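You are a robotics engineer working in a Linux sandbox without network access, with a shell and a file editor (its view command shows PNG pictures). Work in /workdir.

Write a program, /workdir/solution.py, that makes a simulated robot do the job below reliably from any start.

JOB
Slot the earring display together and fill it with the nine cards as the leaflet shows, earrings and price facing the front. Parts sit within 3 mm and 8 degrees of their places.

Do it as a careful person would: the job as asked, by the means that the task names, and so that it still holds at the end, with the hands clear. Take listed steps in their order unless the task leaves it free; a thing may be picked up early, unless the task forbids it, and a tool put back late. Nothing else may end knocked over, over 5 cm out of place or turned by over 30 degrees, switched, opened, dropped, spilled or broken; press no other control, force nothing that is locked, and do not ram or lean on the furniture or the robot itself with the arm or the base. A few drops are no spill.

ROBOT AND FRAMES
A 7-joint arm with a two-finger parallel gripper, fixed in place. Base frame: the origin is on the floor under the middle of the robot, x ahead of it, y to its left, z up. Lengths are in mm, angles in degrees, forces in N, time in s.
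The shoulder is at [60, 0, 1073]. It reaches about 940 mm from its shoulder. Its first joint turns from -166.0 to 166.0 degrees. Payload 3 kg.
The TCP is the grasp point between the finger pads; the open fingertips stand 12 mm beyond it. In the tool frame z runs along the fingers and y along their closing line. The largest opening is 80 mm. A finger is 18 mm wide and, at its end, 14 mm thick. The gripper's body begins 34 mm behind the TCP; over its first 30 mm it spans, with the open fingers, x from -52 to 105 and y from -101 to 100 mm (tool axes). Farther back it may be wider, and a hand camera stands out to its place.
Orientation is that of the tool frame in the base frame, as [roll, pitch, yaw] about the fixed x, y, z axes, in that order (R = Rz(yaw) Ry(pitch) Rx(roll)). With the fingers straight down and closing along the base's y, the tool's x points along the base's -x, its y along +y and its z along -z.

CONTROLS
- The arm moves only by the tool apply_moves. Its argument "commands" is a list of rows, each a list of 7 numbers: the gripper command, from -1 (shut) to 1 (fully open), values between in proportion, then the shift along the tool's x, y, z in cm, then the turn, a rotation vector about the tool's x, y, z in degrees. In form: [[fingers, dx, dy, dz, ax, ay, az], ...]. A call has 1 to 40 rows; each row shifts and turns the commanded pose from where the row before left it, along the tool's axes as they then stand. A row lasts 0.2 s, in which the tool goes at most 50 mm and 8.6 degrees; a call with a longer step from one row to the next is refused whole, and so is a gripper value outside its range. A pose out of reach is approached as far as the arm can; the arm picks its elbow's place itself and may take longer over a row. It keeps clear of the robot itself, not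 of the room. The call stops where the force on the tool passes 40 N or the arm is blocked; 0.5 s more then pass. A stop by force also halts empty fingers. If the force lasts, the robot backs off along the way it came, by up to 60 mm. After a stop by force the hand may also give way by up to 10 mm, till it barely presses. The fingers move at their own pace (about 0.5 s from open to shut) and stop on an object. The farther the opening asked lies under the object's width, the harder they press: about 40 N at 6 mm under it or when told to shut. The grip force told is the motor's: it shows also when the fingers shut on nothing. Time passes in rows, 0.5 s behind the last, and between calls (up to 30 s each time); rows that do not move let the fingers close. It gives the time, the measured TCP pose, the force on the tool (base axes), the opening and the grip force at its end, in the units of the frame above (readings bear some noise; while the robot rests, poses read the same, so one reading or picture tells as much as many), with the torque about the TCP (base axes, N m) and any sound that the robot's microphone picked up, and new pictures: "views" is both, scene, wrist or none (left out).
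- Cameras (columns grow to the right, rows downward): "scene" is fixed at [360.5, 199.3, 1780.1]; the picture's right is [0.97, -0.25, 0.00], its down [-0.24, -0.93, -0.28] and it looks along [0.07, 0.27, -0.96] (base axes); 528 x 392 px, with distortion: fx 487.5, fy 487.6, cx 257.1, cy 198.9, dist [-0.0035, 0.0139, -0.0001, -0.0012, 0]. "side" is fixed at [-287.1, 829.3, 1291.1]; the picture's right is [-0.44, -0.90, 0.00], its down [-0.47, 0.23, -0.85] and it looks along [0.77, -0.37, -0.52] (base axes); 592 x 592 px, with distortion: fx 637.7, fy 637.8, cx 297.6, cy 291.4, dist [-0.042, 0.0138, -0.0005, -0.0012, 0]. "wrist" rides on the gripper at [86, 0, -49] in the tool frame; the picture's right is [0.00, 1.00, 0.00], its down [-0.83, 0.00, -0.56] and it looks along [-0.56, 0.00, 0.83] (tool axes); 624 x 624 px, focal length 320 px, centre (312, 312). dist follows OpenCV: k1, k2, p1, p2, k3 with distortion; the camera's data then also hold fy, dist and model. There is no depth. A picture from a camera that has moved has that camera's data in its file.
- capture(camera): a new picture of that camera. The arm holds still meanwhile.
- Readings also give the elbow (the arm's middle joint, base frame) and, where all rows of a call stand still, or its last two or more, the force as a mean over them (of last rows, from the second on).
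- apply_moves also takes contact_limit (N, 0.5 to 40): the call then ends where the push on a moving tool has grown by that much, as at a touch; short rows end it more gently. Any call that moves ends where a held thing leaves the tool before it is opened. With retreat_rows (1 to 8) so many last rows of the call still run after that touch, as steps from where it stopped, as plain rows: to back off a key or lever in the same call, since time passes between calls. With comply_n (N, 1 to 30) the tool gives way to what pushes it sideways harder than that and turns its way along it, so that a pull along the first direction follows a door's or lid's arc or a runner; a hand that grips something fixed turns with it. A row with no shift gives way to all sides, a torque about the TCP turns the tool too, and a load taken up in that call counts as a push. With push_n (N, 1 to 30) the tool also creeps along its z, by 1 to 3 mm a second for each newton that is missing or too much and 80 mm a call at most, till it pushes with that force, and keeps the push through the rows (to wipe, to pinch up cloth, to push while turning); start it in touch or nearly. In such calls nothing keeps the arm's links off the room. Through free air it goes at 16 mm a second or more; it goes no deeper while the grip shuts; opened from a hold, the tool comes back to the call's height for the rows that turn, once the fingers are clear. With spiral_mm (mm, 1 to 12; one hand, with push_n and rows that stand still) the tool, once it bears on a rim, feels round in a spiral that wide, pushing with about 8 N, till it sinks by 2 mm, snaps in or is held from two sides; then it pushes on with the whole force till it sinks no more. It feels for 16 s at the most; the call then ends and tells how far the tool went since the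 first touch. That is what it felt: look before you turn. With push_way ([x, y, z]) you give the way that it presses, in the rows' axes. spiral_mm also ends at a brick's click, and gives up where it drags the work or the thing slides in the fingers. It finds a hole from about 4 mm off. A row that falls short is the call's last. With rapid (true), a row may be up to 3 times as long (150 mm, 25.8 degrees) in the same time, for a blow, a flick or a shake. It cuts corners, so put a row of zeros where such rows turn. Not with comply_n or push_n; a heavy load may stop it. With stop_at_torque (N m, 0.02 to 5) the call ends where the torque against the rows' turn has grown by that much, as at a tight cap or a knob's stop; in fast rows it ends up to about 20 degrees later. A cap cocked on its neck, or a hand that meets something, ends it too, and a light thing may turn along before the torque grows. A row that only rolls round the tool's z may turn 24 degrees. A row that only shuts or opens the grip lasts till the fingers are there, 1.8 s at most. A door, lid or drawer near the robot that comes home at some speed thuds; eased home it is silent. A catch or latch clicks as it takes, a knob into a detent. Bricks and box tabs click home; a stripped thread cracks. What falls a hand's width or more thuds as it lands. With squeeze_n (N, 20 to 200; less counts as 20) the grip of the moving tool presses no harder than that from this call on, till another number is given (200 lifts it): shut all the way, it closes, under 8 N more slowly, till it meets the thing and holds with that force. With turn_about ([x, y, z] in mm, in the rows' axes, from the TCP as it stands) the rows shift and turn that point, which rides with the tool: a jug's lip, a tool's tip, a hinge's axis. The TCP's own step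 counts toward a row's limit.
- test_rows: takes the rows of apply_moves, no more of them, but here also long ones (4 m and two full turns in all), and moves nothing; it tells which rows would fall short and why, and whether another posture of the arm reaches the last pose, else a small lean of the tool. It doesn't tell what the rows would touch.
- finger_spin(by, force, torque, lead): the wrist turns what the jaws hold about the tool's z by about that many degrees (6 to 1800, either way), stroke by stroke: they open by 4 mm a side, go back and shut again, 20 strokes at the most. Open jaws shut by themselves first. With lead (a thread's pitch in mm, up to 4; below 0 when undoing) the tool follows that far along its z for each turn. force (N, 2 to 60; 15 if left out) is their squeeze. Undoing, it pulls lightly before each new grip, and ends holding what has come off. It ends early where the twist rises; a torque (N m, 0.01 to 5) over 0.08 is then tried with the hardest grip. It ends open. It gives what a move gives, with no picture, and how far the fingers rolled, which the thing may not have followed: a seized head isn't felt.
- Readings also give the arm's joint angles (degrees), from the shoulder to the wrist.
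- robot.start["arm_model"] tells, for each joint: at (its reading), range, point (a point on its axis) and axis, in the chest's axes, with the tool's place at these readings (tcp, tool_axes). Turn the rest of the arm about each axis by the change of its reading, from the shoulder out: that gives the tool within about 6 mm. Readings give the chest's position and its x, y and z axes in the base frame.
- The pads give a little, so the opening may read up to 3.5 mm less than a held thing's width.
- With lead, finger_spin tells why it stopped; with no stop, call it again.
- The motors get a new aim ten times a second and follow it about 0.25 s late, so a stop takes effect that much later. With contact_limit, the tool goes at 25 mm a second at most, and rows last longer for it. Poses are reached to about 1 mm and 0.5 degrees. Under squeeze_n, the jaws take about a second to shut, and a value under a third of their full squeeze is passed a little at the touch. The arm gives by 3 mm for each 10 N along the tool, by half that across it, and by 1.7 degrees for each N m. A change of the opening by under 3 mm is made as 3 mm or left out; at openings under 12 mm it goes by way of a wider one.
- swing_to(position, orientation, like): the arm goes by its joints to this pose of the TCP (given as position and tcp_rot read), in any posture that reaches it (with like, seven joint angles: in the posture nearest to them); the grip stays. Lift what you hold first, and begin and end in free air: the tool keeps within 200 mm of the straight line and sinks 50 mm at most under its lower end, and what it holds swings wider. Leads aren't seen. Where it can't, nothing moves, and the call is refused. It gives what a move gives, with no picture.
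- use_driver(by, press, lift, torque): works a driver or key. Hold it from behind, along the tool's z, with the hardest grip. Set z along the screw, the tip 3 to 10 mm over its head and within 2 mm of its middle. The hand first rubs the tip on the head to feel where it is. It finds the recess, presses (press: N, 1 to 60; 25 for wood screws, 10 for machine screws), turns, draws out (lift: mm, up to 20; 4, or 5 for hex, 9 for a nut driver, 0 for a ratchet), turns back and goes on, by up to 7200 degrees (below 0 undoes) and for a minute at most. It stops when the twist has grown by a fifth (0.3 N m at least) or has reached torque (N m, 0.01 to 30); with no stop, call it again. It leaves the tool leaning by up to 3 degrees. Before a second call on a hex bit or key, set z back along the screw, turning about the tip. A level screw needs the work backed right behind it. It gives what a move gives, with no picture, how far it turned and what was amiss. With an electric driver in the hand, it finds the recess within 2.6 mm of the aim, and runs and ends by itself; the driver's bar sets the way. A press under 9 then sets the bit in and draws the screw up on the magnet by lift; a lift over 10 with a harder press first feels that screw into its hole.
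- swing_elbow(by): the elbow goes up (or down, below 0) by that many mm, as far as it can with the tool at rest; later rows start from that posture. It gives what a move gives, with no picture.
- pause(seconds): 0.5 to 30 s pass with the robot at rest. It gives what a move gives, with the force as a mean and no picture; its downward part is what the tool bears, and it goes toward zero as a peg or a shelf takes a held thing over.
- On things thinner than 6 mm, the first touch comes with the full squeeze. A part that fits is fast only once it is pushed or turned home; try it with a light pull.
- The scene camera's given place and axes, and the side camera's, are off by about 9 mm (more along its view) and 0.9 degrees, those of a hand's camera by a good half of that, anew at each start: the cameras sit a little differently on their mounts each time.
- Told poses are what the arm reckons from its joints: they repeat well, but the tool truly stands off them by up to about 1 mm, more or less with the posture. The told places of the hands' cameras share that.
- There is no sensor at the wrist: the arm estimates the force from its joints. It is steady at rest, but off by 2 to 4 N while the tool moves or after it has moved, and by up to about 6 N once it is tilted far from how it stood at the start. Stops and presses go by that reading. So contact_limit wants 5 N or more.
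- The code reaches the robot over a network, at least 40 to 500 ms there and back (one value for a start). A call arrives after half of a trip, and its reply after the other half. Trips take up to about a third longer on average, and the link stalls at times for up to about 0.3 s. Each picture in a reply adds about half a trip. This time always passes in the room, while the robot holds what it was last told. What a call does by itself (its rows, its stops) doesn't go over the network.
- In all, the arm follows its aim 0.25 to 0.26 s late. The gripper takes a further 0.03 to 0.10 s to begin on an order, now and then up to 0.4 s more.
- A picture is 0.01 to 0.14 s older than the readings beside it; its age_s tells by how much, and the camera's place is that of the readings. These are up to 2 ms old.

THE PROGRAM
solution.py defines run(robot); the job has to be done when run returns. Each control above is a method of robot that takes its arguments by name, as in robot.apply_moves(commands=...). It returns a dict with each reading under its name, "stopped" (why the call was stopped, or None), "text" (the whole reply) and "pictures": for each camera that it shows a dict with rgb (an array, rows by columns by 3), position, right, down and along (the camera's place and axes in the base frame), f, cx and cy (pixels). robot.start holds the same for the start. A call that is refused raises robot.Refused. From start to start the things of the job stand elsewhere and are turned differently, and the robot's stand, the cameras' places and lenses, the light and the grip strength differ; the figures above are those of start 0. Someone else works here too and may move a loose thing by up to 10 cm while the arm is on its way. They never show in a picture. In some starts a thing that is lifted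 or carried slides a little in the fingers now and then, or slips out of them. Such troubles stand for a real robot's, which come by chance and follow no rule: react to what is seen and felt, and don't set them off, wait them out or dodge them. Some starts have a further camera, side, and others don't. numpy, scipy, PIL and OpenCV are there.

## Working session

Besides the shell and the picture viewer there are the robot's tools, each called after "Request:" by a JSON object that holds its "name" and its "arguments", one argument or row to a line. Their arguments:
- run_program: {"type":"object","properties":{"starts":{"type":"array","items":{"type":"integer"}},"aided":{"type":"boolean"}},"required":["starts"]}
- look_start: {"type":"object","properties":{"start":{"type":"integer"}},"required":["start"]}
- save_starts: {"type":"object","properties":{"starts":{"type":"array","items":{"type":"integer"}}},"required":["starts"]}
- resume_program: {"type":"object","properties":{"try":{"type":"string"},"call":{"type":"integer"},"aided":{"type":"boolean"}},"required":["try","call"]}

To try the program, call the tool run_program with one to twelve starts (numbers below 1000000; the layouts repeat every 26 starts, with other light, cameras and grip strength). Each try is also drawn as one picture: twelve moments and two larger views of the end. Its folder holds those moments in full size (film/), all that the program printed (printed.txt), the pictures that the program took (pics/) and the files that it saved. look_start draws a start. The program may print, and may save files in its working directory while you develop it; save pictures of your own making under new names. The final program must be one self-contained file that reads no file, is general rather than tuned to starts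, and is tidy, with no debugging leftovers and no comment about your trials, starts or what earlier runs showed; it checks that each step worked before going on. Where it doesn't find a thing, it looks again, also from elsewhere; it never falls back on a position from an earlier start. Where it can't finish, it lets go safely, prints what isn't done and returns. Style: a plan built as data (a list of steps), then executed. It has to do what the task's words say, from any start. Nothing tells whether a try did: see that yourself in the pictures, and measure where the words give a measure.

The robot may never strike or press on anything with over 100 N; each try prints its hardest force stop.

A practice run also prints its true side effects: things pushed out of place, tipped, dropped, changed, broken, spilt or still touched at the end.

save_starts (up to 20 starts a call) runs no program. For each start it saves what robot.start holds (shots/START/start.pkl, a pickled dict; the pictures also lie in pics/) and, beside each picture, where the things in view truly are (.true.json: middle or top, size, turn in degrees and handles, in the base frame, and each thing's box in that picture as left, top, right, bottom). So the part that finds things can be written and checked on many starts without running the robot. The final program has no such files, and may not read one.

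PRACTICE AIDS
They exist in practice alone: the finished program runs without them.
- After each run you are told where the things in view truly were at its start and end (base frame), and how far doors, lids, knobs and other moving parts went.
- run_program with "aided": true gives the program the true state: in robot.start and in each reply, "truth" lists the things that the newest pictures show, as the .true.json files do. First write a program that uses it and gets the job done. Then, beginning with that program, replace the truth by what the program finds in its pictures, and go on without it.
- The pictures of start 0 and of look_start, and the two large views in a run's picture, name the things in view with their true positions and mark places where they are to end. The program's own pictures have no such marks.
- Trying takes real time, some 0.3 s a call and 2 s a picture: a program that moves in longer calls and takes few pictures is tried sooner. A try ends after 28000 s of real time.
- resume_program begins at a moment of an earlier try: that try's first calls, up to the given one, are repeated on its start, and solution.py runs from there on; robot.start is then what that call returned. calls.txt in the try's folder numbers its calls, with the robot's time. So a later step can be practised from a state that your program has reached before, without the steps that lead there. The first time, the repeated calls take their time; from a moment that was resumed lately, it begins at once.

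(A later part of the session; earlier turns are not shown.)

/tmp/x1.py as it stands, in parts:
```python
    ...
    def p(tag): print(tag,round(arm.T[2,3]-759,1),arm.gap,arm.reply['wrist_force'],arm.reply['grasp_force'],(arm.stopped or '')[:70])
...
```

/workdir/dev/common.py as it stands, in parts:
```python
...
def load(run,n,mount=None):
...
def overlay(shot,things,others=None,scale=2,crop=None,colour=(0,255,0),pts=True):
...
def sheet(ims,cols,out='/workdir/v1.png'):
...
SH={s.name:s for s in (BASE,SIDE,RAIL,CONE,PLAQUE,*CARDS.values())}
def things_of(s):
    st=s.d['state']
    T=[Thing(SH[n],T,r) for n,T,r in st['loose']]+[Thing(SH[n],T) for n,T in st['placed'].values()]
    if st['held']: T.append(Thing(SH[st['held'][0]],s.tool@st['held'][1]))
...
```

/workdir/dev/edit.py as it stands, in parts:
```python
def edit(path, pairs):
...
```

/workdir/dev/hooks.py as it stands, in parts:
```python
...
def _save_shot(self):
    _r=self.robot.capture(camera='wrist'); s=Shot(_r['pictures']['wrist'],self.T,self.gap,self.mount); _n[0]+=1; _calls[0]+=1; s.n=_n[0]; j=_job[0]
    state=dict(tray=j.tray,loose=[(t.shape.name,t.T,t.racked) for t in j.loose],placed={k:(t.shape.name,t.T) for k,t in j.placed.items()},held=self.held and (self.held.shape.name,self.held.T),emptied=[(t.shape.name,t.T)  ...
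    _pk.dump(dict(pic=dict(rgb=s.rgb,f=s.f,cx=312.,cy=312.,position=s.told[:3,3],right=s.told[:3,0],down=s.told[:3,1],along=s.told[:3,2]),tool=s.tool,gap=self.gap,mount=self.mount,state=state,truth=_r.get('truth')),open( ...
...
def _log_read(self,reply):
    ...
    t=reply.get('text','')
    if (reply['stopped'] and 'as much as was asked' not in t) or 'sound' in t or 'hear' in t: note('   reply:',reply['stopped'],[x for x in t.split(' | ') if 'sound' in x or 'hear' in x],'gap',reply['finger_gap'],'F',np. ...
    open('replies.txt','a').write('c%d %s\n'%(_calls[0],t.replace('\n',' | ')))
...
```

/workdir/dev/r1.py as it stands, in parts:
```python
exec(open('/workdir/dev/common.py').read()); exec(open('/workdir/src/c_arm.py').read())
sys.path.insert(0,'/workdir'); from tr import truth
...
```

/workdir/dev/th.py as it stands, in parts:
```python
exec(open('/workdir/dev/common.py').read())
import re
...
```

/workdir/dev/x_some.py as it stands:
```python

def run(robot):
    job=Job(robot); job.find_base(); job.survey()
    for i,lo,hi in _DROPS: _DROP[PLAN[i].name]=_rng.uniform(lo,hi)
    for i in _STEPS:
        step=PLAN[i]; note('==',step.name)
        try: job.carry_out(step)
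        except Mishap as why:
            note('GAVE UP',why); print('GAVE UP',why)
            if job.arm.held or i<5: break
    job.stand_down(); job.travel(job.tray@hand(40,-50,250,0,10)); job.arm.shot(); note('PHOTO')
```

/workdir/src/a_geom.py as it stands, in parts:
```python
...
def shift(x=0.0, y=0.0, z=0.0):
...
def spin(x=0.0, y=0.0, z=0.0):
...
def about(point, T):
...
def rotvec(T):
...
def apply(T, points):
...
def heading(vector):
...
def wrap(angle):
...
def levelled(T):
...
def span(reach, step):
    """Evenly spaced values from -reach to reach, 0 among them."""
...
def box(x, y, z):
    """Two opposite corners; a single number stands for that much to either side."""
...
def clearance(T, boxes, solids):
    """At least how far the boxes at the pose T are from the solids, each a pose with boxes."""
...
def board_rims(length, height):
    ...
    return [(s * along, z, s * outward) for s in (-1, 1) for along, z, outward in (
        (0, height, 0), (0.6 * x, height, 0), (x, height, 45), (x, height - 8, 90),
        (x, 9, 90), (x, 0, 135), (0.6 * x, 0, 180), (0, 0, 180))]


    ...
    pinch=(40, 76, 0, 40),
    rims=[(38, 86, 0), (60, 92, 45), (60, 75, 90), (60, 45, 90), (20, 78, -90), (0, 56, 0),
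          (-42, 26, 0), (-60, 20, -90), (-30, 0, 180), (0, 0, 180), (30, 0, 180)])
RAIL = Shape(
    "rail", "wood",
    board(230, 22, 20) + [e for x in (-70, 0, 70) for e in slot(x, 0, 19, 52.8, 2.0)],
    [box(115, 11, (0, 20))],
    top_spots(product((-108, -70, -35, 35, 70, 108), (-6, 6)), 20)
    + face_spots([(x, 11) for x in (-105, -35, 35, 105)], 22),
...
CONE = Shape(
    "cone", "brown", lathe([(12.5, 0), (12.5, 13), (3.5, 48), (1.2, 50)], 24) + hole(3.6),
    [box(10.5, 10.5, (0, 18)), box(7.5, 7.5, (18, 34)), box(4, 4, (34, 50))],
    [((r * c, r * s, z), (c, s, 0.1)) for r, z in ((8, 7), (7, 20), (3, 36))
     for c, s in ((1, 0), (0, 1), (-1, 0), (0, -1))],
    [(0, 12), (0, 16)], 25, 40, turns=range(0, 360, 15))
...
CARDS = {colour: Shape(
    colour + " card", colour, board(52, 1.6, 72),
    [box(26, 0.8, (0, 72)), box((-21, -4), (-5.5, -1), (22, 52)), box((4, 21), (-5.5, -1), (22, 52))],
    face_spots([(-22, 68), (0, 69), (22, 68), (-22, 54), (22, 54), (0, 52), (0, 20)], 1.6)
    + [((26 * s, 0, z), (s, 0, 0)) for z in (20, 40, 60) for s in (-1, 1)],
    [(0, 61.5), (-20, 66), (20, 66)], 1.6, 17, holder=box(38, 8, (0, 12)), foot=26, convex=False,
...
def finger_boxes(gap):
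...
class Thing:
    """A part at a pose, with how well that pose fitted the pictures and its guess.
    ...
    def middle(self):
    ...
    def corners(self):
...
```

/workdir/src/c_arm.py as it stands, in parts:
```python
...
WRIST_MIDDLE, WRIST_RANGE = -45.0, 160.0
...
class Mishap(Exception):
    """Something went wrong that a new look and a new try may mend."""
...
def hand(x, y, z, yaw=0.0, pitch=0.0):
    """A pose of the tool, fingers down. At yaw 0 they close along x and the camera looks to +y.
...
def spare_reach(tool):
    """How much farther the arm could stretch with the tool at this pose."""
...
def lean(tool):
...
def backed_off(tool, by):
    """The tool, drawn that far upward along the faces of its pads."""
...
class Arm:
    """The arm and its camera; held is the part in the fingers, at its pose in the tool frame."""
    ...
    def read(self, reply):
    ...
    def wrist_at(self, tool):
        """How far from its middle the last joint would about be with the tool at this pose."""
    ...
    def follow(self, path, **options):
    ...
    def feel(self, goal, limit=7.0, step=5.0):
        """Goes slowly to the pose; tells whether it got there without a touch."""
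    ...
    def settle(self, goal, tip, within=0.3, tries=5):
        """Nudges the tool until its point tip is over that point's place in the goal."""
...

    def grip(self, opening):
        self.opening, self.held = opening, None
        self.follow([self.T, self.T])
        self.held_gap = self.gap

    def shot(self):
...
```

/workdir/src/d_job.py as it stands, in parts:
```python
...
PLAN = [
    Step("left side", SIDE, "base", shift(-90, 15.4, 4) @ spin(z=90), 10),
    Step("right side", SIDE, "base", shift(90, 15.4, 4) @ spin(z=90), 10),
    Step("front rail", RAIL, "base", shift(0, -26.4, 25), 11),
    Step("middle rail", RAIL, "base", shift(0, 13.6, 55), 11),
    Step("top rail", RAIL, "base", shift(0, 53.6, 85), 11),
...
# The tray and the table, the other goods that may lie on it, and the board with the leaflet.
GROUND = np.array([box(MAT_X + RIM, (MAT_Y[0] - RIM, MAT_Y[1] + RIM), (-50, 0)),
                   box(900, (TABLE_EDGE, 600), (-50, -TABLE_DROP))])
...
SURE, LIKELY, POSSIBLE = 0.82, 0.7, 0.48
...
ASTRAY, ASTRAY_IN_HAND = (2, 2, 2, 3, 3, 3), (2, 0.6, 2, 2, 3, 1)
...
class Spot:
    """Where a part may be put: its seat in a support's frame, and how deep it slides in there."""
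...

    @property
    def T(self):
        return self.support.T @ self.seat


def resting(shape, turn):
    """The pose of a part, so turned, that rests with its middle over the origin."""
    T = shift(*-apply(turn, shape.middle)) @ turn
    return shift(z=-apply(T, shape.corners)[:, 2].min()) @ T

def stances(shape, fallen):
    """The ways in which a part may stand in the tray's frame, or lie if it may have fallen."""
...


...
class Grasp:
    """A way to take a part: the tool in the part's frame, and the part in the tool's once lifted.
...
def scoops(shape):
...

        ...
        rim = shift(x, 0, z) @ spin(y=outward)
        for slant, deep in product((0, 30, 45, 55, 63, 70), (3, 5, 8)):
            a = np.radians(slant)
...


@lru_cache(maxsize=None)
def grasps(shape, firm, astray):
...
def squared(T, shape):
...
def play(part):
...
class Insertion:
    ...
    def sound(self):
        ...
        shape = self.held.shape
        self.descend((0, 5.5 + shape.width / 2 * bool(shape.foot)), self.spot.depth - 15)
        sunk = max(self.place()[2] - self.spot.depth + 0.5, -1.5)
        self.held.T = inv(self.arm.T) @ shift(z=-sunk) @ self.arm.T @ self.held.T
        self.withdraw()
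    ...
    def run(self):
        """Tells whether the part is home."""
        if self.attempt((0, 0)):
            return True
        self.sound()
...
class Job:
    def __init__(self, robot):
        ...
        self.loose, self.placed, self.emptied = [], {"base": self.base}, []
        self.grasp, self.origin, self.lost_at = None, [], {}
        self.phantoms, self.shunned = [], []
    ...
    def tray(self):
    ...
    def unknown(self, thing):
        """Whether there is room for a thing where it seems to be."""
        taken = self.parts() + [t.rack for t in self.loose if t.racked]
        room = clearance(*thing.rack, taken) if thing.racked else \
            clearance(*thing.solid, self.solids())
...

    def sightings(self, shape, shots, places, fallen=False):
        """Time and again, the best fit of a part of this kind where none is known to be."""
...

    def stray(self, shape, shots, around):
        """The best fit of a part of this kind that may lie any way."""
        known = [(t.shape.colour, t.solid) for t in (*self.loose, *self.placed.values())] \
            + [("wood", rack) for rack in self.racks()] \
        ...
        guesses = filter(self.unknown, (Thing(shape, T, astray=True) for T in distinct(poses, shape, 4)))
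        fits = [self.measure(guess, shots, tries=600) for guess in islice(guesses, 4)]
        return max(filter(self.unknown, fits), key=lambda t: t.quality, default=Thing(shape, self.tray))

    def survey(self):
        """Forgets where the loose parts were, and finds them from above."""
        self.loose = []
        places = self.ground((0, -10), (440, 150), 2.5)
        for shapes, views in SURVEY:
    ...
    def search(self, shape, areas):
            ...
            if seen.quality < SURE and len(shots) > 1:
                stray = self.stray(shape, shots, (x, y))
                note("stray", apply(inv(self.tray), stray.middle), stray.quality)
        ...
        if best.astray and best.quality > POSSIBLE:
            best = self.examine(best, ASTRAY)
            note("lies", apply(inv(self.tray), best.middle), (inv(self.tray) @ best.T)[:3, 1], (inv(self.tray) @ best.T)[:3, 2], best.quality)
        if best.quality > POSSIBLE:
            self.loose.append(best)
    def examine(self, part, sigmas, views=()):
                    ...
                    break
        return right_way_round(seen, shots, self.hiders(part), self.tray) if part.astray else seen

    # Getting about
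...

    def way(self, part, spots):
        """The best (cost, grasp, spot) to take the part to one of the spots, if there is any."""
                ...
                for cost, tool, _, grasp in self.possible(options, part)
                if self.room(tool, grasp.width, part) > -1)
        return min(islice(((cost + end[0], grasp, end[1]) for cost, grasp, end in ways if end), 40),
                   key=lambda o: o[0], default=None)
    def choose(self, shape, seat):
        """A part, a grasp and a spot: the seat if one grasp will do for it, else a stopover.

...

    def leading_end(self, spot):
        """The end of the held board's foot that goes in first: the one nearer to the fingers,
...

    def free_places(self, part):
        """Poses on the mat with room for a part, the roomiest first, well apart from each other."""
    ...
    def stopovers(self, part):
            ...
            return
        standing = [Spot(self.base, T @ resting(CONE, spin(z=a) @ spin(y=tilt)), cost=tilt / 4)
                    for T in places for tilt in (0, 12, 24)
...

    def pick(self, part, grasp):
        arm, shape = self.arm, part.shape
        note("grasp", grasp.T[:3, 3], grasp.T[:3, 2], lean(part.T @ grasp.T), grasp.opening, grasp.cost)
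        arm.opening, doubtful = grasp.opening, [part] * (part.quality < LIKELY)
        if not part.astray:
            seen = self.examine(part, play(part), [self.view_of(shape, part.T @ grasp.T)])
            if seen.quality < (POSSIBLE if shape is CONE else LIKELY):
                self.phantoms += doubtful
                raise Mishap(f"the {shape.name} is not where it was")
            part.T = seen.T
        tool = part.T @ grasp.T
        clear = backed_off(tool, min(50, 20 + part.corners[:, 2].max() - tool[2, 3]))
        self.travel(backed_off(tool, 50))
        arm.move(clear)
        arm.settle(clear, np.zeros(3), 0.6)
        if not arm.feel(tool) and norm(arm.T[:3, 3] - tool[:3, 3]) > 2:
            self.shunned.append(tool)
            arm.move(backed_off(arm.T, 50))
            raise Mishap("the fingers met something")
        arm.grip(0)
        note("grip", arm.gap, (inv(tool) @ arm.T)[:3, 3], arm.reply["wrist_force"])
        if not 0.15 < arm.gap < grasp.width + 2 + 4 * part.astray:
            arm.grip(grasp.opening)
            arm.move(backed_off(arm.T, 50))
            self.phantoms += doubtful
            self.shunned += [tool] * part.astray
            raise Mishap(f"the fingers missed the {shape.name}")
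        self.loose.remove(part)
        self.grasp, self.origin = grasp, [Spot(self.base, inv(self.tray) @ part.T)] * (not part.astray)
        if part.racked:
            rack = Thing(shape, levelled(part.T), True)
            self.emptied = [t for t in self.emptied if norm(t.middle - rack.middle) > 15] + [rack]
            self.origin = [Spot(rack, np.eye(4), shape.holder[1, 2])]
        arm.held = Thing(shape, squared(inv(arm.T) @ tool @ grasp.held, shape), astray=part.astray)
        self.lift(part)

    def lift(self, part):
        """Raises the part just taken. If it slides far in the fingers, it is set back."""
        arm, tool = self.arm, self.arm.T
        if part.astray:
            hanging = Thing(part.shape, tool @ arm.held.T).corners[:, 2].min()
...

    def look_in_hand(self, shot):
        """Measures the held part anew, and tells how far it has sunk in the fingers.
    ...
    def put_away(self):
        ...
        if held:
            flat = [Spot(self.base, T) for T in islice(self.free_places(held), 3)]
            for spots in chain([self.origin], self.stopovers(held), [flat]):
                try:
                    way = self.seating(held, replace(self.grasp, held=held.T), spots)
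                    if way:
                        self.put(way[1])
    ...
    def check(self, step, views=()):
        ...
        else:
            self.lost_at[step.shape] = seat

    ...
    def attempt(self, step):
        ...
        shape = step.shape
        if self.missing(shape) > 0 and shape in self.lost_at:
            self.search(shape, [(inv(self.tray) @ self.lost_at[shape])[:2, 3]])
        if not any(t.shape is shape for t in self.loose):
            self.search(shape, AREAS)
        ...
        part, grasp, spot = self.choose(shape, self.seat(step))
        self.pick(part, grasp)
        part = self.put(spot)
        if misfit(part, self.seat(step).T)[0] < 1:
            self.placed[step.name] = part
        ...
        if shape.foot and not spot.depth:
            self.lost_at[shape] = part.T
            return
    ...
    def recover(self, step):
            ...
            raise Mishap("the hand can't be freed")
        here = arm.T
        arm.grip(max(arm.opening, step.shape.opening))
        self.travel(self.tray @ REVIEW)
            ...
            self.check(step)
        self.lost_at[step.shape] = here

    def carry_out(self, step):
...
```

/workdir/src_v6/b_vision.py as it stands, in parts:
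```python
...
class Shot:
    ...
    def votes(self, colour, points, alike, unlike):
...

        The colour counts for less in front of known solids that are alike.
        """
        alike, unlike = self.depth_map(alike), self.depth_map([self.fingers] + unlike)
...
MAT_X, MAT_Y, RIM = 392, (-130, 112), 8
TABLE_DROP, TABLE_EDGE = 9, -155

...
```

```bash
cd /workdir && cat > /tmp/e3.py <<'EOF'
import sys; sys.path.insert(0,'/workdir/dev')
from edit import edit
edit('/workdir/src/a_geom.py',[
("[box(26, 0.8, (0, 72)), box((-21, -4), (-5.5, -1), (22, 52)), box((4, 21), (-5.5, -1), (22, 52))]","[box(26, 0.8, (0, 72)), box(21, (-4.2, -1), (22, 52))]"),
("""        (0, height, 0), (0.6 * x, height, 0), (x, height, 45), (x, height - 8, 90),
        (x, 9, 90), (x, 0, 135), (0.6 * x, 0, 180), (0, 0, 180))]
""","""        (3, height, 0), (10, height, 0), (x - 7, height, 0), (x, height - 3, 90),
        (x, height - 10, 90), (x, 12, 90), (x, 4, 90), (x - 7, 0, 180), (5, 0, 180))]
"""),
("rims=[(38, 86, 0), (60, 92, 45), (60, 75, 90)","rims=[(38, 86, 0), (60, 75, 90)"),
("""    @property
    def solid(self):
        return self.T, self.shape.boxes
""","""    @property
    def solid(self):
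        return self.T, self.shape.boxes

    @property
    def lowest(self):
        return self.corners[:, 2].min()
"""),
])
edit('/workdir/src/b_vision.py',[
("TABLE_DROP, TABLE_EDGE = 9, -155","TRAY_EDGE, TABLE_DROP, TABLE_EDGE = MAT_Y[0] - RIM, 9, -155"),
])
edit('/workdir/src/d_job.py',[
("(MAT_Y[0] - RIM, MAT_Y[1] + RIM), (-50, 0))","(TRAY_EDGE, MAT_Y[1] + RIM), (-50, 0))"),
(("        for slant, deep in product((0, 30","@lru_cache"),'''        for slant, deep in product((0, 25, 40, 52, 62, 68, 74), (3.5, 5, 7, 10)):
            a = np.radians(slant)
            width = (shape.width + deep * np.sin(a)) / np.cos(a)
            tool = rim @ shift(y=-up * shape.width / 2) @ spin(x=-up * slant) \\
                @ hand(0, up * (width / 2 + 2.5), 12 - deep, yaw)
            shut = rim @ hand(0, 0, 12 - deep, yaw)
            if clearance(shut, finger_boxes(shape.width), [(np.eye(4), shape.boxes)]) > -1:
                yield Grasp(5 + slant / 8 + 100 / deep, tool, width + 8, width, inv(shut))


def swing(part, grasp):
    """The tool's way as it raises a part about its far edge, till that lies flat between the pads."""
    tool = part.T @ grasp.T
    turn = rotvec(tool @ grasp.held @ inv(part.T))
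    far = apply(grasp.held, part.shape.corners)[:, 2]
    hinge, hold = part.corners[far > far.max() - 1].mean(0), (part.T @ inv(grasp.held))[:3, 3]
    return [shift(*apply(about(hinge, spin(*k * turn)), hold) - hold + k * (hold - tool[:3, 3])) @ tool
            for k in (1 / 3, 2 / 3, 1)]


'''),
("""        self.descend((0, 5.5 + shape.width / 2 * bool(shape.foot)), self.spot.depth - 15)
        sunk = max(self.place()[2] - self.spot.depth + 0.5, -1.5)
""","""        self.descend((0, 5.5 + shape.width / 2 * bool(shape.foot)), self.spot.depth - 15)
        sunk = max(self.place()[2] - self.spot.depth + 0.5, -8 if self.held.astray else -1.5)
"""),
("        if self.attempt((0, 0)):\n","        if not (self.held.astray and self.end) and self.attempt((0, 0)):\n"),
("self.grasp, self.origin, self.lost_at = None, [], {}","self.grasp, self.origin, self.lost = None, [], []"),
(("        taken = self.parts() + [t.rack for t in self.loose if t.racked]\n        room","    def sightings"),'''        if thing.racked:
            room = clearance(*thing.rack, self.parts() + [t.rack for t in self.loose if t.racked])
        elif thing.astray:
            room = clearance(*thing.solid, self.parts() + [(self.tray, GROUND)]) + 9
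        else:
            room = clearance(*thing.solid, self.solids())
        return room > -3 and all(t.shape is not thing.shape or norm(t.middle - thing.middle) > 15
                                 for t in (*self.loose, *self.placed.values(), *self.phantoms))

'''),
("""        \"\"\"Forgets where the loose parts were, and finds them from above.\"\"\"
        self.loose = []
""","""        \"\"\"Forgets where the parts in stock were, and finds them from above.\"\"\"
        self.loose = [t for t in self.loose if t.astray]
"""),
("""            best = self.examine(best, ASTRAY)
""","""            best = self.examine(best, ASTRAY)
            best = right_way_round(best, shots, self.hiders(), self.tray)
"""),
("""        return right_way_round(seen, shots, self.hiders(part), self.tray) if part.astray else seen
""","""        return right_way_round(seen, shots, self.hiders(part), part.T) if part.astray else seen
"""),
("""                if self.room(tool, grasp.width, part) > -1)
""","""                if not part.astray or self.comes_free(part, grasp))
"""),
("    def way(self, part, spots):",'''    def comes_free(self, part, grasp):
        """Whether the fingers have room to close on a part that is astray, and to raise it."""
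        return self.room(part.T @ grasp.T, grasp.width, part) > -1 and \\
            all(self.room(tool, grasp.width / 2, part) > 0 for tool in swing(part, grasp))

    def way(self, part, spots):'''),
(("        \"\"\"A part, a grasp and a spot:","    def leading_end"),'''        """A part, and a grasp and spot for it: the seat if one grasp will do, else a stopover.

        A flat board may get no grasp but a way to slide. What is astray or lies on the display
        comes first.
        """
        def orderly(part):
            x, y, _ = apply(inv(self.tray), part.middle)
            return not part.astray and (abs(x) > 135 or abs(y) > 95)

        for tier in (False, True):
            parts = [t for t in self.loose if t.shape is shape and orderly(t) == tier]
            ways = [(way[0] + apply(inv(self.tray), part.middle)[1] / 10, part, *way[1:])
                    for part in parts for way in [self.way(part, [seat])] if way]
            if ways:
                return min(ways, key=lambda o: o[0])[1:]
            for part in parts:
                path = shape in CARDS.values() and self.slideway(part)
                if path:
                    return part, None, path
                for spots in self.stopovers(part):
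                    way = self.way(part, spots)
                    if way:
                        return part, *way[1:]
        raise Mishap(f"no {shape.name} can be taken")

'''),
(("    def free_places(self, part):","        standing = [Spot"),'''    def free_places(self, part, rows=(-95, -70, -45, 0), turn=np.eye(4)):
        """Poses on the mat with room for a part, the roomiest first, well apart from each other."""
        def merit(T):
            room = clearance(self.tray @ T @ turn, part.shape.boxes, self.obstacles(part))
            return min(room, 90) - abs(norm((self.tray @ T)[:2, 3]) - 560) / 10

        places = [shift(x, y, 0) for x in span(330, 15) for y in rows]
        return distinct(sorted(places, key=merit, reverse=True), part.shape, 60)

    def slideway(self, part):
        """The tool's way that draws a card lying on the mat to its brink, if there is any."""
        shape, lying = part.shape, inv(self.tray) @ part.T
        if abs(lying[2, 1]) < 0.9 or part.lowest > self.tray[2, 3] + 6:
            return None
        flat = resting(shape, FLAT[int(lying[2, 1] < 0)])
        start, turn = apply(lying, shape.middle) * (1, 1, 0), wrap(heading(lying[:3, 2]) + 90)
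        options = []
        for x, wait in product(start[0] + span(120, 15), (0.3, 0.6)):
            move = (np.clip(x, -340, 340), brink(shape), 0) - start
            path = [self.tray @ shift(*start + t * move) @ spin(z=turn * min(1, (1 - t) / (1 - wait)))
                    for t in np.linspace(0, 1, 13)]
            rooms = [min(8, clearance(T @ flat, shape.boxes, self.obstacles(part))) for T in path]
            if rooms[-1] > 7 and all(np.diff(np.minimum(rooms, 2)) > -0.5):
                for yaw in (0, 90, -90):
                    tools = [T @ hand(0, 0, 17, yaw) for T in path]
                    if all(self.room(T, 0, part) > 1 and spare_reach(T) > 5 for T in tools) and \\
                            all(abs(self.arm.wrist_at(T)) < WRIST_RANGE for T in tools):
                        options.append((norm(move) / 20 - np.mean(rooms) + abs(yaw) / 90, tools))
        return min(options, key=lambda o: o[0], default=[None])[-1]

    def stopovers(self, part):
        """Lists of spots where a part may be put down to be taken anew, the most useful first.

        A board goes into an empty rack, or else is laid or tipped flat at the brink of the tray.
        A cone is stood up on the mat, leaning no more than lets it fall upright, or else laid so
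        that it can be stood up.
        """
        shape = part.shape
        yield [Spot(rack, np.eye(4), shape.holder[1, 2], norm(rack.T[:2, 3]) / 20)
               for rack in self.emptied if rack.shape is shape
               and all(norm(t.T[:3, 3] - rack.T[:3, 3]) > 15 for t in self.loose)]
        if shape.foot and part.astray:
            tipped = [spin(z=-a) @ spin(x=20) @ spin(y=a) for a in (90, 180, 270)]
            places = self.free_places(part, [brink(shape)], resting(shape, FLAT[0]))
            yield [Spot(self.base, T @ resting(shape, turn), cost=8 * (turn[2, 2] < -0.5))
                   for T in islice(places, 3) for turn in FLAT + tipped]
        places = list(islice(self.free_places(part), 2))
        if shape is RAIL:
            yield [Spot(self.base, T) for T in places]
        if shape is not CONE:
            return
'''),
("def stances(shape, fallen):",'''FLAT = [spin(x=90), spin(z=180) @ spin(x=-90)]


def brink(shape):
    """The y at which a board, FLAT on its face or back, has its top out over the tray's edge."""
    return TRAY_EDGE + max(6, shape.middle[2] - 15)


def stances(shape, fallen):'''),
(("    def pick(self, part, grasp):","    def look_in_hand"),'''    def pick(self, part, grasp):
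        arm, shape = self.arm, part.shape
        note("grasp", grasp.T[:3, 3], grasp.T[:3, 2], lean(part.T @ grasp.T), grasp.opening, grasp.cost)
        arm.opening, doubtful = grasp.opening, [part] * (part.quality < LIKELY)
        views = [] if part.astray else [self.view_of(shape, part.T @ grasp.T)]
        seen = self.examine(part, play(part), views)
        if seen.quality < (POSSIBLE if shape is CONE else LIKELY):
            self.phantoms += doubtful
            raise Mishap(f"the {shape.name} is not where it was")
        part.T, tool = seen.T, seen.T @ grasp.T
        if part.astray and (lean(tool) > 60 or self.room(tool, grasp.opening, part) < -1):
            raise Mishap(f"the {shape.name} lies otherwise than it seemed")
        clear = backed_off(tool, min(50, 20 + part.corners[:, 2].max() - tool[2, 3]))
        self.travel(backed_off(tool, 50))
        arm.move(clear)
        arm.settle(clear, np.zeros(3), 0.6)
        if not arm.feel(tool) and norm(arm.T[:3, 3] - tool[:3, 3]) > 2:
            self.shunned.append(tool)
            arm.move(backed_off(arm.T, 50))
            raise Mishap("the fingers met something")
        held = squared(inv(arm.T) @ tool @ grasp.held, shape)
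        if grasp.width > shape.width and not np.allclose(grasp.held, inv(grasp.T)):
            arm.grip(0, swing(part, grasp))
        else:
            arm.grip(0)
        note("grip", arm.gap, (inv(tool) @ arm.T)[:3, 3], arm.reply["wrist_force"])
        if not 0.05 < arm.gap < grasp.width + 2:
            arm.grip(grasp.opening)
            arm.move(backed_off(arm.T, 50))
            self.phantoms += doubtful
            self.shunned += [tool] * part.astray
            raise Mishap(f"the fingers missed the {shape.name}")
        self.loose.remove(part)
        self.grasp, self.origin = grasp, [Spot(self.base, inv(self.tray) @ part.T)] * (not part.astray)
        if part.racked:
            rack = Thing(shape, levelled(part.T), True)
            self.emptied = [t for t in self.emptied if norm(t.middle - rack.middle) > 15] + [rack]
            self.origin = [Spot(rack, np.eye(4), shape.holder[1, 2])]
        arm.held = Thing(shape, held, astray=part.astray)
        self.lift(part)

    def lift(self, part):
        """Raises the part just taken. If it is stuck or slides far in the fingers, it is set back."""
        arm, tool = self.arm, self.arm.T
        raised = shift(z=30) @ tool
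        if not (arm.feel(raised, 20.0) if part.astray else arm.move(raised, step=10)):
            arm.feel(tool, 10.0)
            self.let_go(part)
            self.shunned.append(tool)
            raise Mishap(f"the {part.shape.name} did not lift")
        if self.look_in_hand(arm.shot()) > 10 and not part.astray:
            arm.feel(tool, 10.0, step=3.0)
            if (arm.T @ arm.held.T)[2, 3] < part.T[2, 3] + 4:
                self.let_go(part)
            raise Mishap(f"the {part.shape.name} slid in the fingers")

    def slide(self, part, path):
        """Sets the shut fingers on a flat part, and draws it along the path."""
        arm = self.arm
        note("slide", apply(inv(self.tray), path[0][:3, 3]), apply(inv(self.tray), path[-1][:3, 3]), rotvec(path[-1] @ inv(path[0])))
        arm.grip(0)
        self.travel(shift(z=30) @ path[0])
        if not arm.feel(shift(z=-6) @ path[0], 6.0):
            start = arm.T @ inv(path[0])
            arm.follow(arm.path([start @ T for T in path[1:]], 6.0, False), push_n=6.0)
        note("slid", (inv(path[-1]) @ arm.T)[:3, 3], arm.reply["wrist_force"])
        self.loose.remove(part)
        self.lost.append((part.shape, arm.T))
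        arm.move(shift(z=30) @ arm.T, step=15)
        arm.grip(part.shape.opening)

'''),
("            self.lost_at[step.shape] = seat","            self.lost.append((step.shape, seat))"),
("""        if self.missing(shape) > 0 and shape in self.lost_at:
            self.search(shape, [(inv(self.tray) @ self.lost_at[shape])[:2, 3]])
""","""        if self.missing(shape) > 0:
            lost = [inv(self.tray) @ shift(*T[:3, 3]) for s, T in self.lost[::-1] if s is shape]
            self.search(shape, [T[:2, 3] for T in distinct(lost, shape, 80)])
"""),
("""        self.pick(part, grasp)
        part = self.put(spot)
""","""        if not grasp:
            self.slide(part, spot)
            return
        self.pick(part, grasp)
        part = self.put(spot)
"""),
("            self.lost_at[shape] = part.T","            self.lost.append((shape, shift(*part.middle)))"),
("        here = arm.T\n","""        strays = [t for t in self.loose if t.astray and t.shape is step.shape]
        lost = [(step.shape, shift(*t.middle)) for t in strays] + [(step.shape, arm.T)]
        self.loose = [t for t in self.loose if t not in strays]
"""),
("        self.lost_at[step.shape] = here\n","        self.lost += lost\n"),
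])
edit('/workdir/src/c_arm.py',[
("""    def grip(self, opening):
        self.opening, self.held = opening, None
        self.follow([self.T, self.T])
""","""    def grip(self, opening, then=()):
        \"\"\"Opens or shuts the fingers, and goes on at once through the poses then.\"\"\"
        self.opening, self.held = opening, None
        self.follow([self.T, self.T, *then])
"""),
])
EOF
python3 /tmp/e3.py
sed -i 's/loose=\[(t.shape.name,t.T,t.racked) for t in j.loose\]/loose=[(t.shape.name,t.T,t.racked,t.astray) for t in j.loose],joints=self.joints/' dev/hooks.py
sed -i "s/T=\[Thing(SH\[n\],T,r) for n,T,r in st\['loose'\]\]/T=[Thing(SH[n],T,*r) for n,T,*r in st['loose']]/" dev/common.py
sed -i "s/if (reply\['stopped'\] and 'as much as was asked' not in t) or 'sound' in t or 'hear' in t: note('   reply:',reply\['stopped'\],\[x for x in t.split(' | ') if 'sound' in x or 'hear' in x\],/if (reply['stopped'] and 'as much as was asked' not in t): note('   reply:',reply['stopped'][8:70],/" dev/hooks.py
cat > dev/oj.py <<'EOF'
exec(open('/workdir/dev/common.py').read())
exec(open('/workdir/src/c_arm.py').read()+open('/workdir/src/d_job.py').read())
def note(*a): print(*a)
def job_at(shot):
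    st=shot.d['state']; j=Job.__new__(Job); a=j.arm=Arm.__new__(Arm)
    a.T,a.gap,a.opening,a.held,a.mount=shot.tool,shot.d['gap'],shot.d['gap'],None,shot.mount
    a.joints=st.get('joints') or [0]*6+[WRIST_MIDDLE+wrap(heading(a.T[:3,3])-heading(a.T[:3,1])+90+45)]
    j.placed={k:Thing(SH[n],T) for k,(n,T) in st['placed'].items()}; j.base=j.placed['base']
    j.loose=[Thing(SH[n],T,*r) for n,T,*r in st['loose']]; j.emptied=[Thing(SH[n],T,True) for n,T in st['emptied']]
    j.phantoms,j.shunned,j.lost=[],[],[]
    return j
STEP={s.name:s for s in PLAN}
def tell(j,part,step):
    j.loose=[t for t in j.loose if t.shape is not part.shape or t.racked]+[part]; t0=time.time()
    try: p,g,s=j.choose(part.shape,j.seat(step))
    except Mishap as e: print('  ',e); return
    B=inv(j.tray)
    if p is not part: print('   other part')
    elif g is None: print('   slide',(B@s[0])[:3,3],(B@s[-1])[:3,3])
    else: print('   grasp',inv(g.held)[:3,3],g.T[:3,2],'lean %.0f open %.0f'%(lean(p.T@g.T),g.opening),'->',(B@s.T)[:3,3],(B@s.T)[:3,2],s.depth,'%.1fs'%(time.time()-t0))
EOF
cat > /tmp/t1.py <<'EOF'
exec(open('/workdir/dev/oj.py').read())
ims=[]
for run,n,c,xy in (('023_start0',48,'pink',(121,-16)),('023_start0',62+3,'pink',(198,-8)),('023_start0',86,'teal',(117,-20)),('023_start32',55,'pink',(45,-20)),('023_start32',94,'black',(279,-15))):
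    shots=[load(run,k) for k in range(n,n+4)]; j=job_at(shots[-1]); sh=CARDS[c]
    t=j.stray(sh,shots,xy); t=right_way_round(t,shots,j.hiders(),j.tray); L=inv(j.tray)@t.T
    print(run,n,'%.2f'%t.quality,apply(L,sh.middle),L[:3,1],L[:3,2]); tell(j,t,STEP[c+' card of the front row'])
    ims.append(overlay(shots[0],[t],j.hiders(),2,(t.middle,90)))
sheet(ims,5)
EOF
python3 /tmp/t1.py
```

```text
023_start0 48 0.96 [203.61  -8.69  40.68] [0.   1.   0.09] [ 0.22 -0.09  0.97]
   grasp [ 0.  -0.  67.5] [-0.  0. -1.] lean 14 open 17 -> [-69.44 -26.24  35.14] [-0.  0.  1.] 10 1.2s
023_start0 65 0.97 [203.81  -8.66  40.6 ] [-0.    1.    0.09] [ 0.22 -0.09  0.97]
   grasp [ 0.  -0.  67.5] [-0.  0. -1.] lean 13 open 17 -> [-69.44 -26.24  35.14] [-0.  0.  1.] 10 0.6s
023_start0 86 0.82 [264.48  -0.54  15.67] [0.01 0.   1.  ] [-0.03 -1.    0.  ]
   grasp [-31.   0.  69.] [ 0.28 -0.96 -0.  ] lean 16 open 38 -> [-255.    -81.     24.71] [ 0. -1.  0.] 0.0 4.5s
023_start32 55 0.99 [186.72 -59.88   6.69] [-0.1 -0.   1. ] [ 0.76 -0.65  0.07]
   grasp [10.   0.  80.5] [ 0.   -0.96 -0.28] lean 12 open 26 -> [-70.43 -26.41  35.1 ] [-0.    0.01  1.  ] 10 0.7s
023_start32 94 0.31 [358.62  11.66  11.22] [ 0.07 -0.42 -0.9 ] [ 1.   -0.02  0.09]
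   grasp [33. -0. 69.] [-0.62  0.79 -0.  ] lean 14 open 17 -> [-330.    -81.     24.71] [-0. -1. -0.] 0.0 2.6s
```

```bash
cd /workdir && cat > /tmp/t2.py <<'EOF'
exec(open('/workdir/dev/oj.py').read())
run,n,c,xy='023_start32',94,'black',(279,-15)
shots=[load(run,k) for k in range(n,n+4)]; j=job_at(shots[-1]); sh=CARDS[c]
ims=[]
t=Thing(sh,j.tray@shift(356,-5,5)@spin(y=10),astray=True); t=j.measure(t,shots,(4,4,4,5,5,5)); print(t.quality,apply(inv(j.tray),t.middle),j.unknown(t))
for s in shots:
    im=overlay(s,[t],j.hiders(),1); m=s.mask('black')[::-1,::-1]; im[m]=im[m]*0.5+(0,0,120); ims.append(im[100:560])
sheet(ims,2)
EOF
python3 /tmp/t2.py
```

```text
0.921008288860321 [354.42  -8.57  40.36] True
```

View /workdir/v1.png

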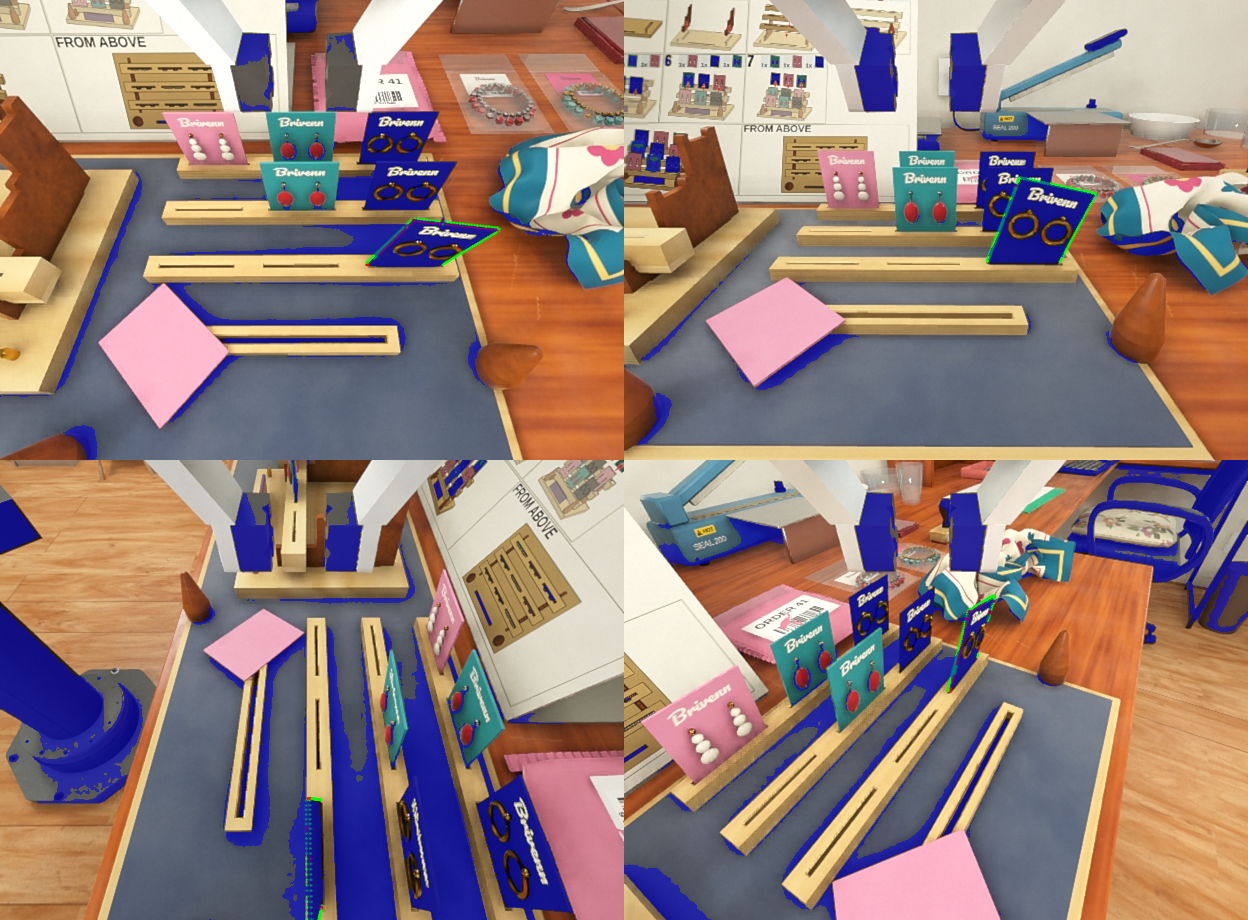

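```bash
cd /workdir && cat > /tmp/t3.py <<'EOF'
exec(open('/workdir/dev/oj.py').read())
import re
for path in sorted(glob.glob('/workdir/runs/019_*')+glob.glob('/workdir/runs/017_*')+glob.glob('/workdir/runs/013_*')):
    run=os.path.basename(path)
    L=[l for l in open(path+'/log.txt') if '] == black card of the front' in l or '] == pink card of the front' in l]
    if len(L)<2: continue
    C=[];M=[];Ml=[]
    for l in L:
      n=int(re.search(r's(\d+)',l).group(1))
      for k in (n+1,n+2):
        try: s=load(run,k); j=job_at(s)
        except Exception as e: continue
        hsv=cv2.cvtColor(cv2.GaussianBlur(s.rgb.astype(np.float32)/255,(0,0),0.8),cv2.COLOR_RGB2HSV)
        blk=[t.solid for t in j.loose if t.shape.colour=='black']; oth=[t.solid for t in j.loose+list(j.placed.values()) if t.shape.colour!='black']+j.racks()+[s.fingers]
        db,do,dm=s.depth_map(blk),s.depth_map(oth),s.depth_map([(j.tray,box(MAT_X,MAT_Y,(-50,0))[None])])
        er=lambda m:cv2.erode(np.uint8(m),np.ones((7,7)))>0
        cb=er((db<do)&(db<dm))&s.mask('black'); cm=er((dm<do)&(dm<db))
        C.append(hsv[cb]); M.append(hsv[cm&s.mask('black')]); Ml.append(hsv[cm&~s.mask('black')])
    f=lambda A:(lambda a:'h%s s%s v%s'%(np.percentile(a[:,0],(20,80)).round(),np.percentile(a[:,1],(10,50,90)),np.percentile(a[:,2],(10,50,90))) if len(a) else '-')(np.concatenate(A))
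    print(run[4:],'card',f(C),'| shade',f(M),'| mat v %.2f'%np.median(np.concatenate(Ml)[:,2]))
EOF
python3 /tmp/t3.py
```

```text
Traceback (most recent call last):
  File "/tmp/t3.py", line 20, in <module>
    print(run[4:],'card',f(C),'| shade',f(M),'| mat v %.2f'%np.median(np.concatenate(Ml)[:,2]))
                         ~^^^
  File "/tmp/t3.py", line 19, in <lambda>
    f=lambda A:(lambda a:'h%s s%s v%s'%(np.percentile(a[:,0],(20,80)).round(),np.percentile(a[:,1],(10,50,90)),np.percentile(a[:,2],(10,50,90))) if len(a) else '-')(np.concatenate(A))
                                                                                                                                                                     ~~~~~~~~~~~~~~^^^
ValueError: need at least one array to concatenate
```

```bash
cd /workdir && sed -i "s/    if len(L)<2: continue/    if len(L)<2 or 'emptied' not in pickle.load(open(path+'\/s010.pkl','rb'))['state']: continue/; s/except Exception as e: continue/except Exception as e: print(repr(e)); continue/" /tmp/t3.py && python3 /tmp/t3.py 2>&1 | tail -24
```

```text
start29 card h[21. 30.] s[0.11 0.15 0.3 ] v[0.13 0.17 0.22] | shade h[228. 253.] s[0.06 0.11 0.16] v[0.21 0.3  0.33] | mat v 0.42
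start30 card h[17. 24.] s[0.16 0.2  0.32] v[0.12 0.17 0.23] | shade h[244. 280.] s[0.06 0.09 0.12] v[0.22 0.31 0.33] | mat v 0.45
start43 card h[14. 27.] s[0.07 0.11 0.31] v[0.14 0.19 0.25] | shade h[225. 238.] s[0.08 0.13 0.17] v[0.25 0.31 0.33] | mat v 0.54
start29 card h[21. 30.] s[0.11 0.15 0.31] v[0.13 0.17 0.24] | shade h[227. 247.] s[0.06 0.12 0.16] v[0.2  0.29 0.33] | mat v 0.40
start31 card h[ 84. 205.] s[0.03 0.07 0.21] v[0.14 0.19 0.23] | shade h[215. 220.] s[0.14 0.21 0.28] v[0.21 0.29 0.33] | mat v 0.43
start32 card h[23. 39.] s[0.06 0.1  0.3 ] v[0.1  0.13 0.2 ] | shade h[218. 222.] s[0.12 0.19 0.24] v[0.21 0.29 0.33] | mat v 0.42
start33 card h[17. 30.] s[0.09 0.12 0.28] v[0.11 0.15 0.22] | shade h[223. 233.] s[0.09 0.15 0.21] v[0.23 0.29 0.33] | mat v 0.48
start34 card h[14. 36.] s[0.05 0.09 0.26] v[0.09 0.13 0.19] | shade h[222. 229.] s[0.1  0.18 0.22] v[0.2  0.3  0.33] | mat v 0.43
```

```bash
cd /workdir && cat > /tmp/e4.py <<'EOF'
import sys; sys.path.insert(0,'/workdir/dev')
from edit import edit
edit('/workdir/src/b_vision.py',[
("""        The colour counts for less in front of known solids that are alike.
""","""        The colour counts for less in front of known solids that are alike, and where it may
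        just be shade on the mat.
"""),
("""        votes = 0.15 + np.where(alike < unlike, 0.65, 0.85) \\
            * cv2.GaussianBlur(np.float32(self.mask(colour)), (0, 0), 1)
""","""        shown = np.float32(self.mask(colour) * (1 - 0.7 * self.mask("mat")))
        votes = 0.15 + np.where(alike < unlike, 0.65, 0.85) * cv2.GaussianBlur(shown, (0, 0), 1)
"""),
])
edit('/workdir/src/d_job.py',[
("""    def stray(self, shape, shots, around):
        \"\"\"The best fit of a part of this kind that may lie any way.\"\"\"
""","""    def stray(self, hint, shots, around):
        \"\"\"The best fit of a part like the hint, near it or elsewhere, that may lie any way.\"\"\"
        shape = hint.shape
"""),
("""        fits = [self.measure(guess, shots, tries=600) for guess in islice(guesses, 4)]
""","""        fits = [self.measure(guess, shots, tries=600) for guess in islice(guesses, 4)]
        fits.append(self.measure(Thing(shape, hint.T, astray=True), shots, np.multiply(ASTRAY, 2.5)))
"""),
("self.stray(shape, shots, (x, y))","self.stray(seen, shots, (x, y))"),
("""            return min(room, 90) - abs(norm((self.tray @ T)[:2, 3]) - 560) / 10
""","""            place = (self.tray @ T)[:2, 3]
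            return min(room, 90) - abs(norm(place) - 560) / 10 - norm(place - part.middle[:2]) / 15
"""),
("""            flat = [Spot(self.base, T) for T in islice(self.free_places(held), 3)]
            for spots in chain([self.origin], self.stopovers(held), [flat]):
                try:
                    way = self.seating(held, replace(self.grasp, held=held.T), spots)
""","""            part = replace(held, T=self.arm.T @ held.T)
            flat = [Spot(self.base, T) for T in islice(self.free_places(part), 3)]
            for spots in chain([self.origin], self.stopovers(part), [flat]):
                try:
                    way = self.seating(part, replace(self.grasp, held=held.T), spots)
"""),
])
EOF
python3 /tmp/e4.py; sed -i 's/t=j.stray(sh,shots,xy)/t=j.stray(Thing(sh,j.tray),shots,xy)/' /tmp/t1.py; python3 /tmp/t1.py; cat > /tmp/cfg.py <<'EOF'
_STEPS=[0,1,2,3,7,8,9,10,11,12,13]; _DROPS=[(8,.3,.5),(9,.35,.6),(10,.35,.7),(11,.3,.6),(12,.3,.7),(13,.3,.7)]
EOF
./build.sh dev/x_drop.py dev/x_some.py /tmp/cfg.py
```

```text
023_start0 48 0.96 [203.61  -8.69  40.68] [0.   1.   0.09] [ 0.22 -0.09  0.97]
   grasp [ 0.  -0.  67.5] [-0.  0. -1.] lean 14 open 17 -> [-69.44 -26.24  35.14] [-0.  0.  1.] 10 1.2s
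023_start0 65 0.97 [203.81  -8.66  40.6 ] [-0.    1.    0.09] [ 0.22 -0.09  0.97]
   grasp [ 0.  -0.  67.5] [-0.  0. -1.] lean 13 open 17 -> [-69.44 -26.24  35.14] [-0.  0.  1.] 10 0.6s
023_start0 86 0.78 [264.65  -0.48  15.39] [0.   0.01 1.  ] [-0.03 -1.    0.01]
   grasp [-31.   0.  69.] [ 0.28 -0.96 -0.  ] lean 16 open 38 -> [-180.    -81.     24.71] [ 0. -1.  0.] 0.0 4.6s
023_start32 55 0.99 [186.72 -59.88   6.69] [-0.1 -0.   1. ] [ 0.76 -0.65  0.07]
   grasp [10.   0.  80.5] [ 0.   -0.96 -0.28] lean 12 open 26 -> [-70.43 -26.41  35.1 ] [-0.    0.01  1.  ] 10 0.7s
023_start32 94 0.70 [354.64  -8.98  42.5 ] [0.01 0.99 0.12] [ 0.19 -0.12  0.97]
   grasp [-0.52  0.   67.48] [ 0.09 -0.   -1.  ] lean 9 open 17 -> [ 69.43 -26.17  35.56] [-0.    0.01  1.  ] 10 1.3s
```

Request:
{"name": "run_program", "arguments": {
  "starts": [0,32],
  "aided": true
}}

```text
start 0: the program ran to its end; ended at 3048 s after 1199 calls; force stops 3, the hardest at 77 N; side effects: ed card01 on the floor; picture: runs/027_start0/film.png
truly, at the start (base frame, mm): stepped side middle [289.0, 720.0, 805.0], turned -135.0 degrees; stepped side middle [320.0, 752.0, 805.0], turned -135.0 degrees; slotted rail middle [192.0, 619.0, 769.0], turned -44.0 degrees; pink display card middle [582.0, 343.0, 795.0], turned -45.0 degrees; teal display card middle [636.0, 289.0, 795.0], turned -45.0 degrees; black display card middle [689.0, 236.0, 795.0], turned -45.0 degrees; slotted rail middle [223.0, 651.0, 769.0], turned -46.0 degrees; teal display card middle [671.0, 325.0, 795.0], turned -45.0 degrees; black display card middle [725.0, 271.0, 795.0], turned -45.0 degrees; pink display card middle [618.0, 378.0, 795.0], turned -45.0 degrees; slotted rail middle [255.0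, 682.0, 769.0], turned -45.0 degrees; black display card middle [760.0, 307.0, 795.0], turned -45.0 degrees; pink display card middle [653.0, 414.0, 795.0], turned -45.0 degrees; teal display card middle [707.0, 360.0, 795.0], turned -45.0 degrees; price plaque middle [603.0, 257.0, 776.0], turned -45.0 degrees; ring cone middle [448.0, 322.0, 784.0], turned 126.0 degrees
truly, at the end (base frame, mm): stepped side middle [399.0, 568.0, 809.0], turned -44.0 degrees; stepped side middle [527.0, 442.0, 809.0], turned -44.0 degrees; slotted rail middle [434.0, 475.0, 794.0], turned -44.0 degrees; pink display card middle [547.0, 348.0, 765.0], turned -9.0 degrees; teal display card middle [316.0, 117.0, 3.0], turned -139.0 degrees; black display card middle [481.0, 422.0, 830.0], turned -44.0 degrees; slotted rail middle [462.0, 503.0, 824.0], turned -44.0 degrees; teal display card middle [431.0, 471.0, 830.0], turned -44.0 degrees; black display card middle [460.0, 499.0, 860.0], turned -44.0 degrees; pink display card middle [381.0, 521.0, 830.0], turned -44.0 degrees; slotted rail middle [257.0, 683.0, 769.0], turned -44.0 degrees; black display card middle [768.0, 315.0, 795.0], turned -44.0 degrees; pink display card middle [540.0, 265.0, 763.0], turned -24.0 degrees; teal display card middle [409.0, 549.0, 860.0], turned -44.0 degrees; price plaque middle [404.0, 445.0, 780.0], turned -44.0 degrees; ring cone middle [453.0, 325.0, 784.0], turned 126.0 degrees
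pink card of the front row: the pink card slipped out of the fingers
teal card of the front row: the teal card slipped out of the fingers
black card of the front row: the black card slipped out of the fingers
black card of the front row: the fingers missed the black card
pink card of the middle row: the pink card slipped out of the fingers
pink card of the middle row: no pink card can be taken
pink card of the middle row: the pink card is not where it was
pink card of the middle row: the pink card is not where it was
pink card of the middle row: the pink card is not where it was
pink card of the middle row: the pink card is not where it was
pink card of the middle row: the pink card is not where it was
pink card of the middle row: the pink card is not where it was
pink card of the middle row: the pink card is not where it was
GAVE UP the pink card of the middle row could not be fitted
teal card of the middle row: the teal card slipped out of the fingers
teal card of the middle row: the fingers missed the teal card
teal card of the middle row: the fingers missed the teal card
teal card of the middle row: the fingers missed the teal card
black card of the middle row: the black card slipped out of the fingers

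start 32: the program ran to its end; ended at 3420 s after 1323 calls; force stops 1, the hardest at 40 N; side effects: none; picture: runs/027_start32/film.png
truly, at the start (base frame, mm): stepped side middle [394.0, 685.0, 805.0], turned -135.0 degrees; stepped side middle [426.0, 716.0, 805.0], turned -135.0 degrees; slotted rail middle [298.0, 583.0, 769.0], turned -44.0 degrees; pink display card middle [688.0, 308.0, 795.0], turned -45.0 degrees; teal display card middle [742.0, 254.0, 795.0], turned -45.0 degrees; black display card middle [795.0, 201.0, 795.0], turned -45.0 degrees; slotted rail middle [329.0, 615.0, 769.0], turned -46.0 degrees; teal display card middle [777.0, 290.0, 795.0], turned -45.0 degrees; black display card middle [831.0, 236.0, 795.0], turned -45.0 degrees; pink display card middle [724.0, 343.0, 795.0], turned -45.0 degrees; slotted rail middle [361.0, 647.0, 769.0], turned -45.0 degrees; black display card middle [866.0, 271.0, 795.0], turned -45.0 degrees; pink display card middle [759.0, 378.0, 795.0], turned -45.0 degrees; teal display card middle [813.0, 325.0, 795.0], turned -45.0 degrees; price plaque middle [709.0, 221.0, 776.0], turned -45.0 degrees; ring cone middle [575.0, 268.0, 784.0], turned -144.0 degrees
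truly, at the end (base frame, mm): stepped side middle [498.0, 533.0, 809.0], turned -45.0 degrees; stepped side middle [626.0, 406.0, 809.0], turned -45.0 degrees; slotted rail middle [533.0, 440.0, 794.0], turned -45.0 degrees; pink display card middle [729.0, 370.0, 773.0], turned -151.0 degrees; teal display card middle [530.0, 436.0, 830.0], turned -45.0 degrees; black display card middle [580.0, 387.0, 830.0], turned -45.0 degrees; slotted rail middle [561.0, 469.0, 824.0], turned -45.0 degrees; teal display card middle [508.0, 514.0, 860.0], turned -45.0 degrees; black display card middle [697.0, 365.0, 773.0], turned -141.0 degrees; pink display card middle [480.0, 486.0, 830.0], turned -45.0 degrees; slotted rail middle [361.0, 647.0, 769.0], turned -45.0 degrees; black display card middle [557.0, 466.0, 860.0], turned -45.0 degrees; pink display card middle [791.0, 377.0, 767.0], turned -45.0 degrees; teal display card middle [812.0, 325.0, 795.0], turned -45.0 degrees; price plaque middle [504.0, 410.0, 780.0], turned -45.0 degrees; ring cone middle [575.0, 268.0, 784.0], turned -144.0 degrees
pink card of the front row: the pink card slipped out of the fingers
teal card of the front row: the teal card slipped out of the fingers
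black card of the front row: the black card slipped out of the fingers
pink card of the middle row: the pink card slipped out of the fingers
pink card of the middle row: the fingers missed the pink card
pink card of the middle row: the fingers met something
pink card of the middle row: the pink card is not where it was
pink card of the middle row: the fingers missed the pink card
pink card of the middle row: the arm did not get there (out of reach)
pink card of the middle row: the arm did not get there (out of reach)
pink card of the middle row: the arm did not get there (out of reach)
pink card of the middle row: the arm did not get there (out of reach)
pink card of the middle row: the fingers met something
GAVE UP the pink card of the middle row could not be fitted
teal card of the middle row: the teal card slipped out of the fingers
black card of the middle row: the black card slipped out of the fingers
black card of the middle row: the fingers met something
```

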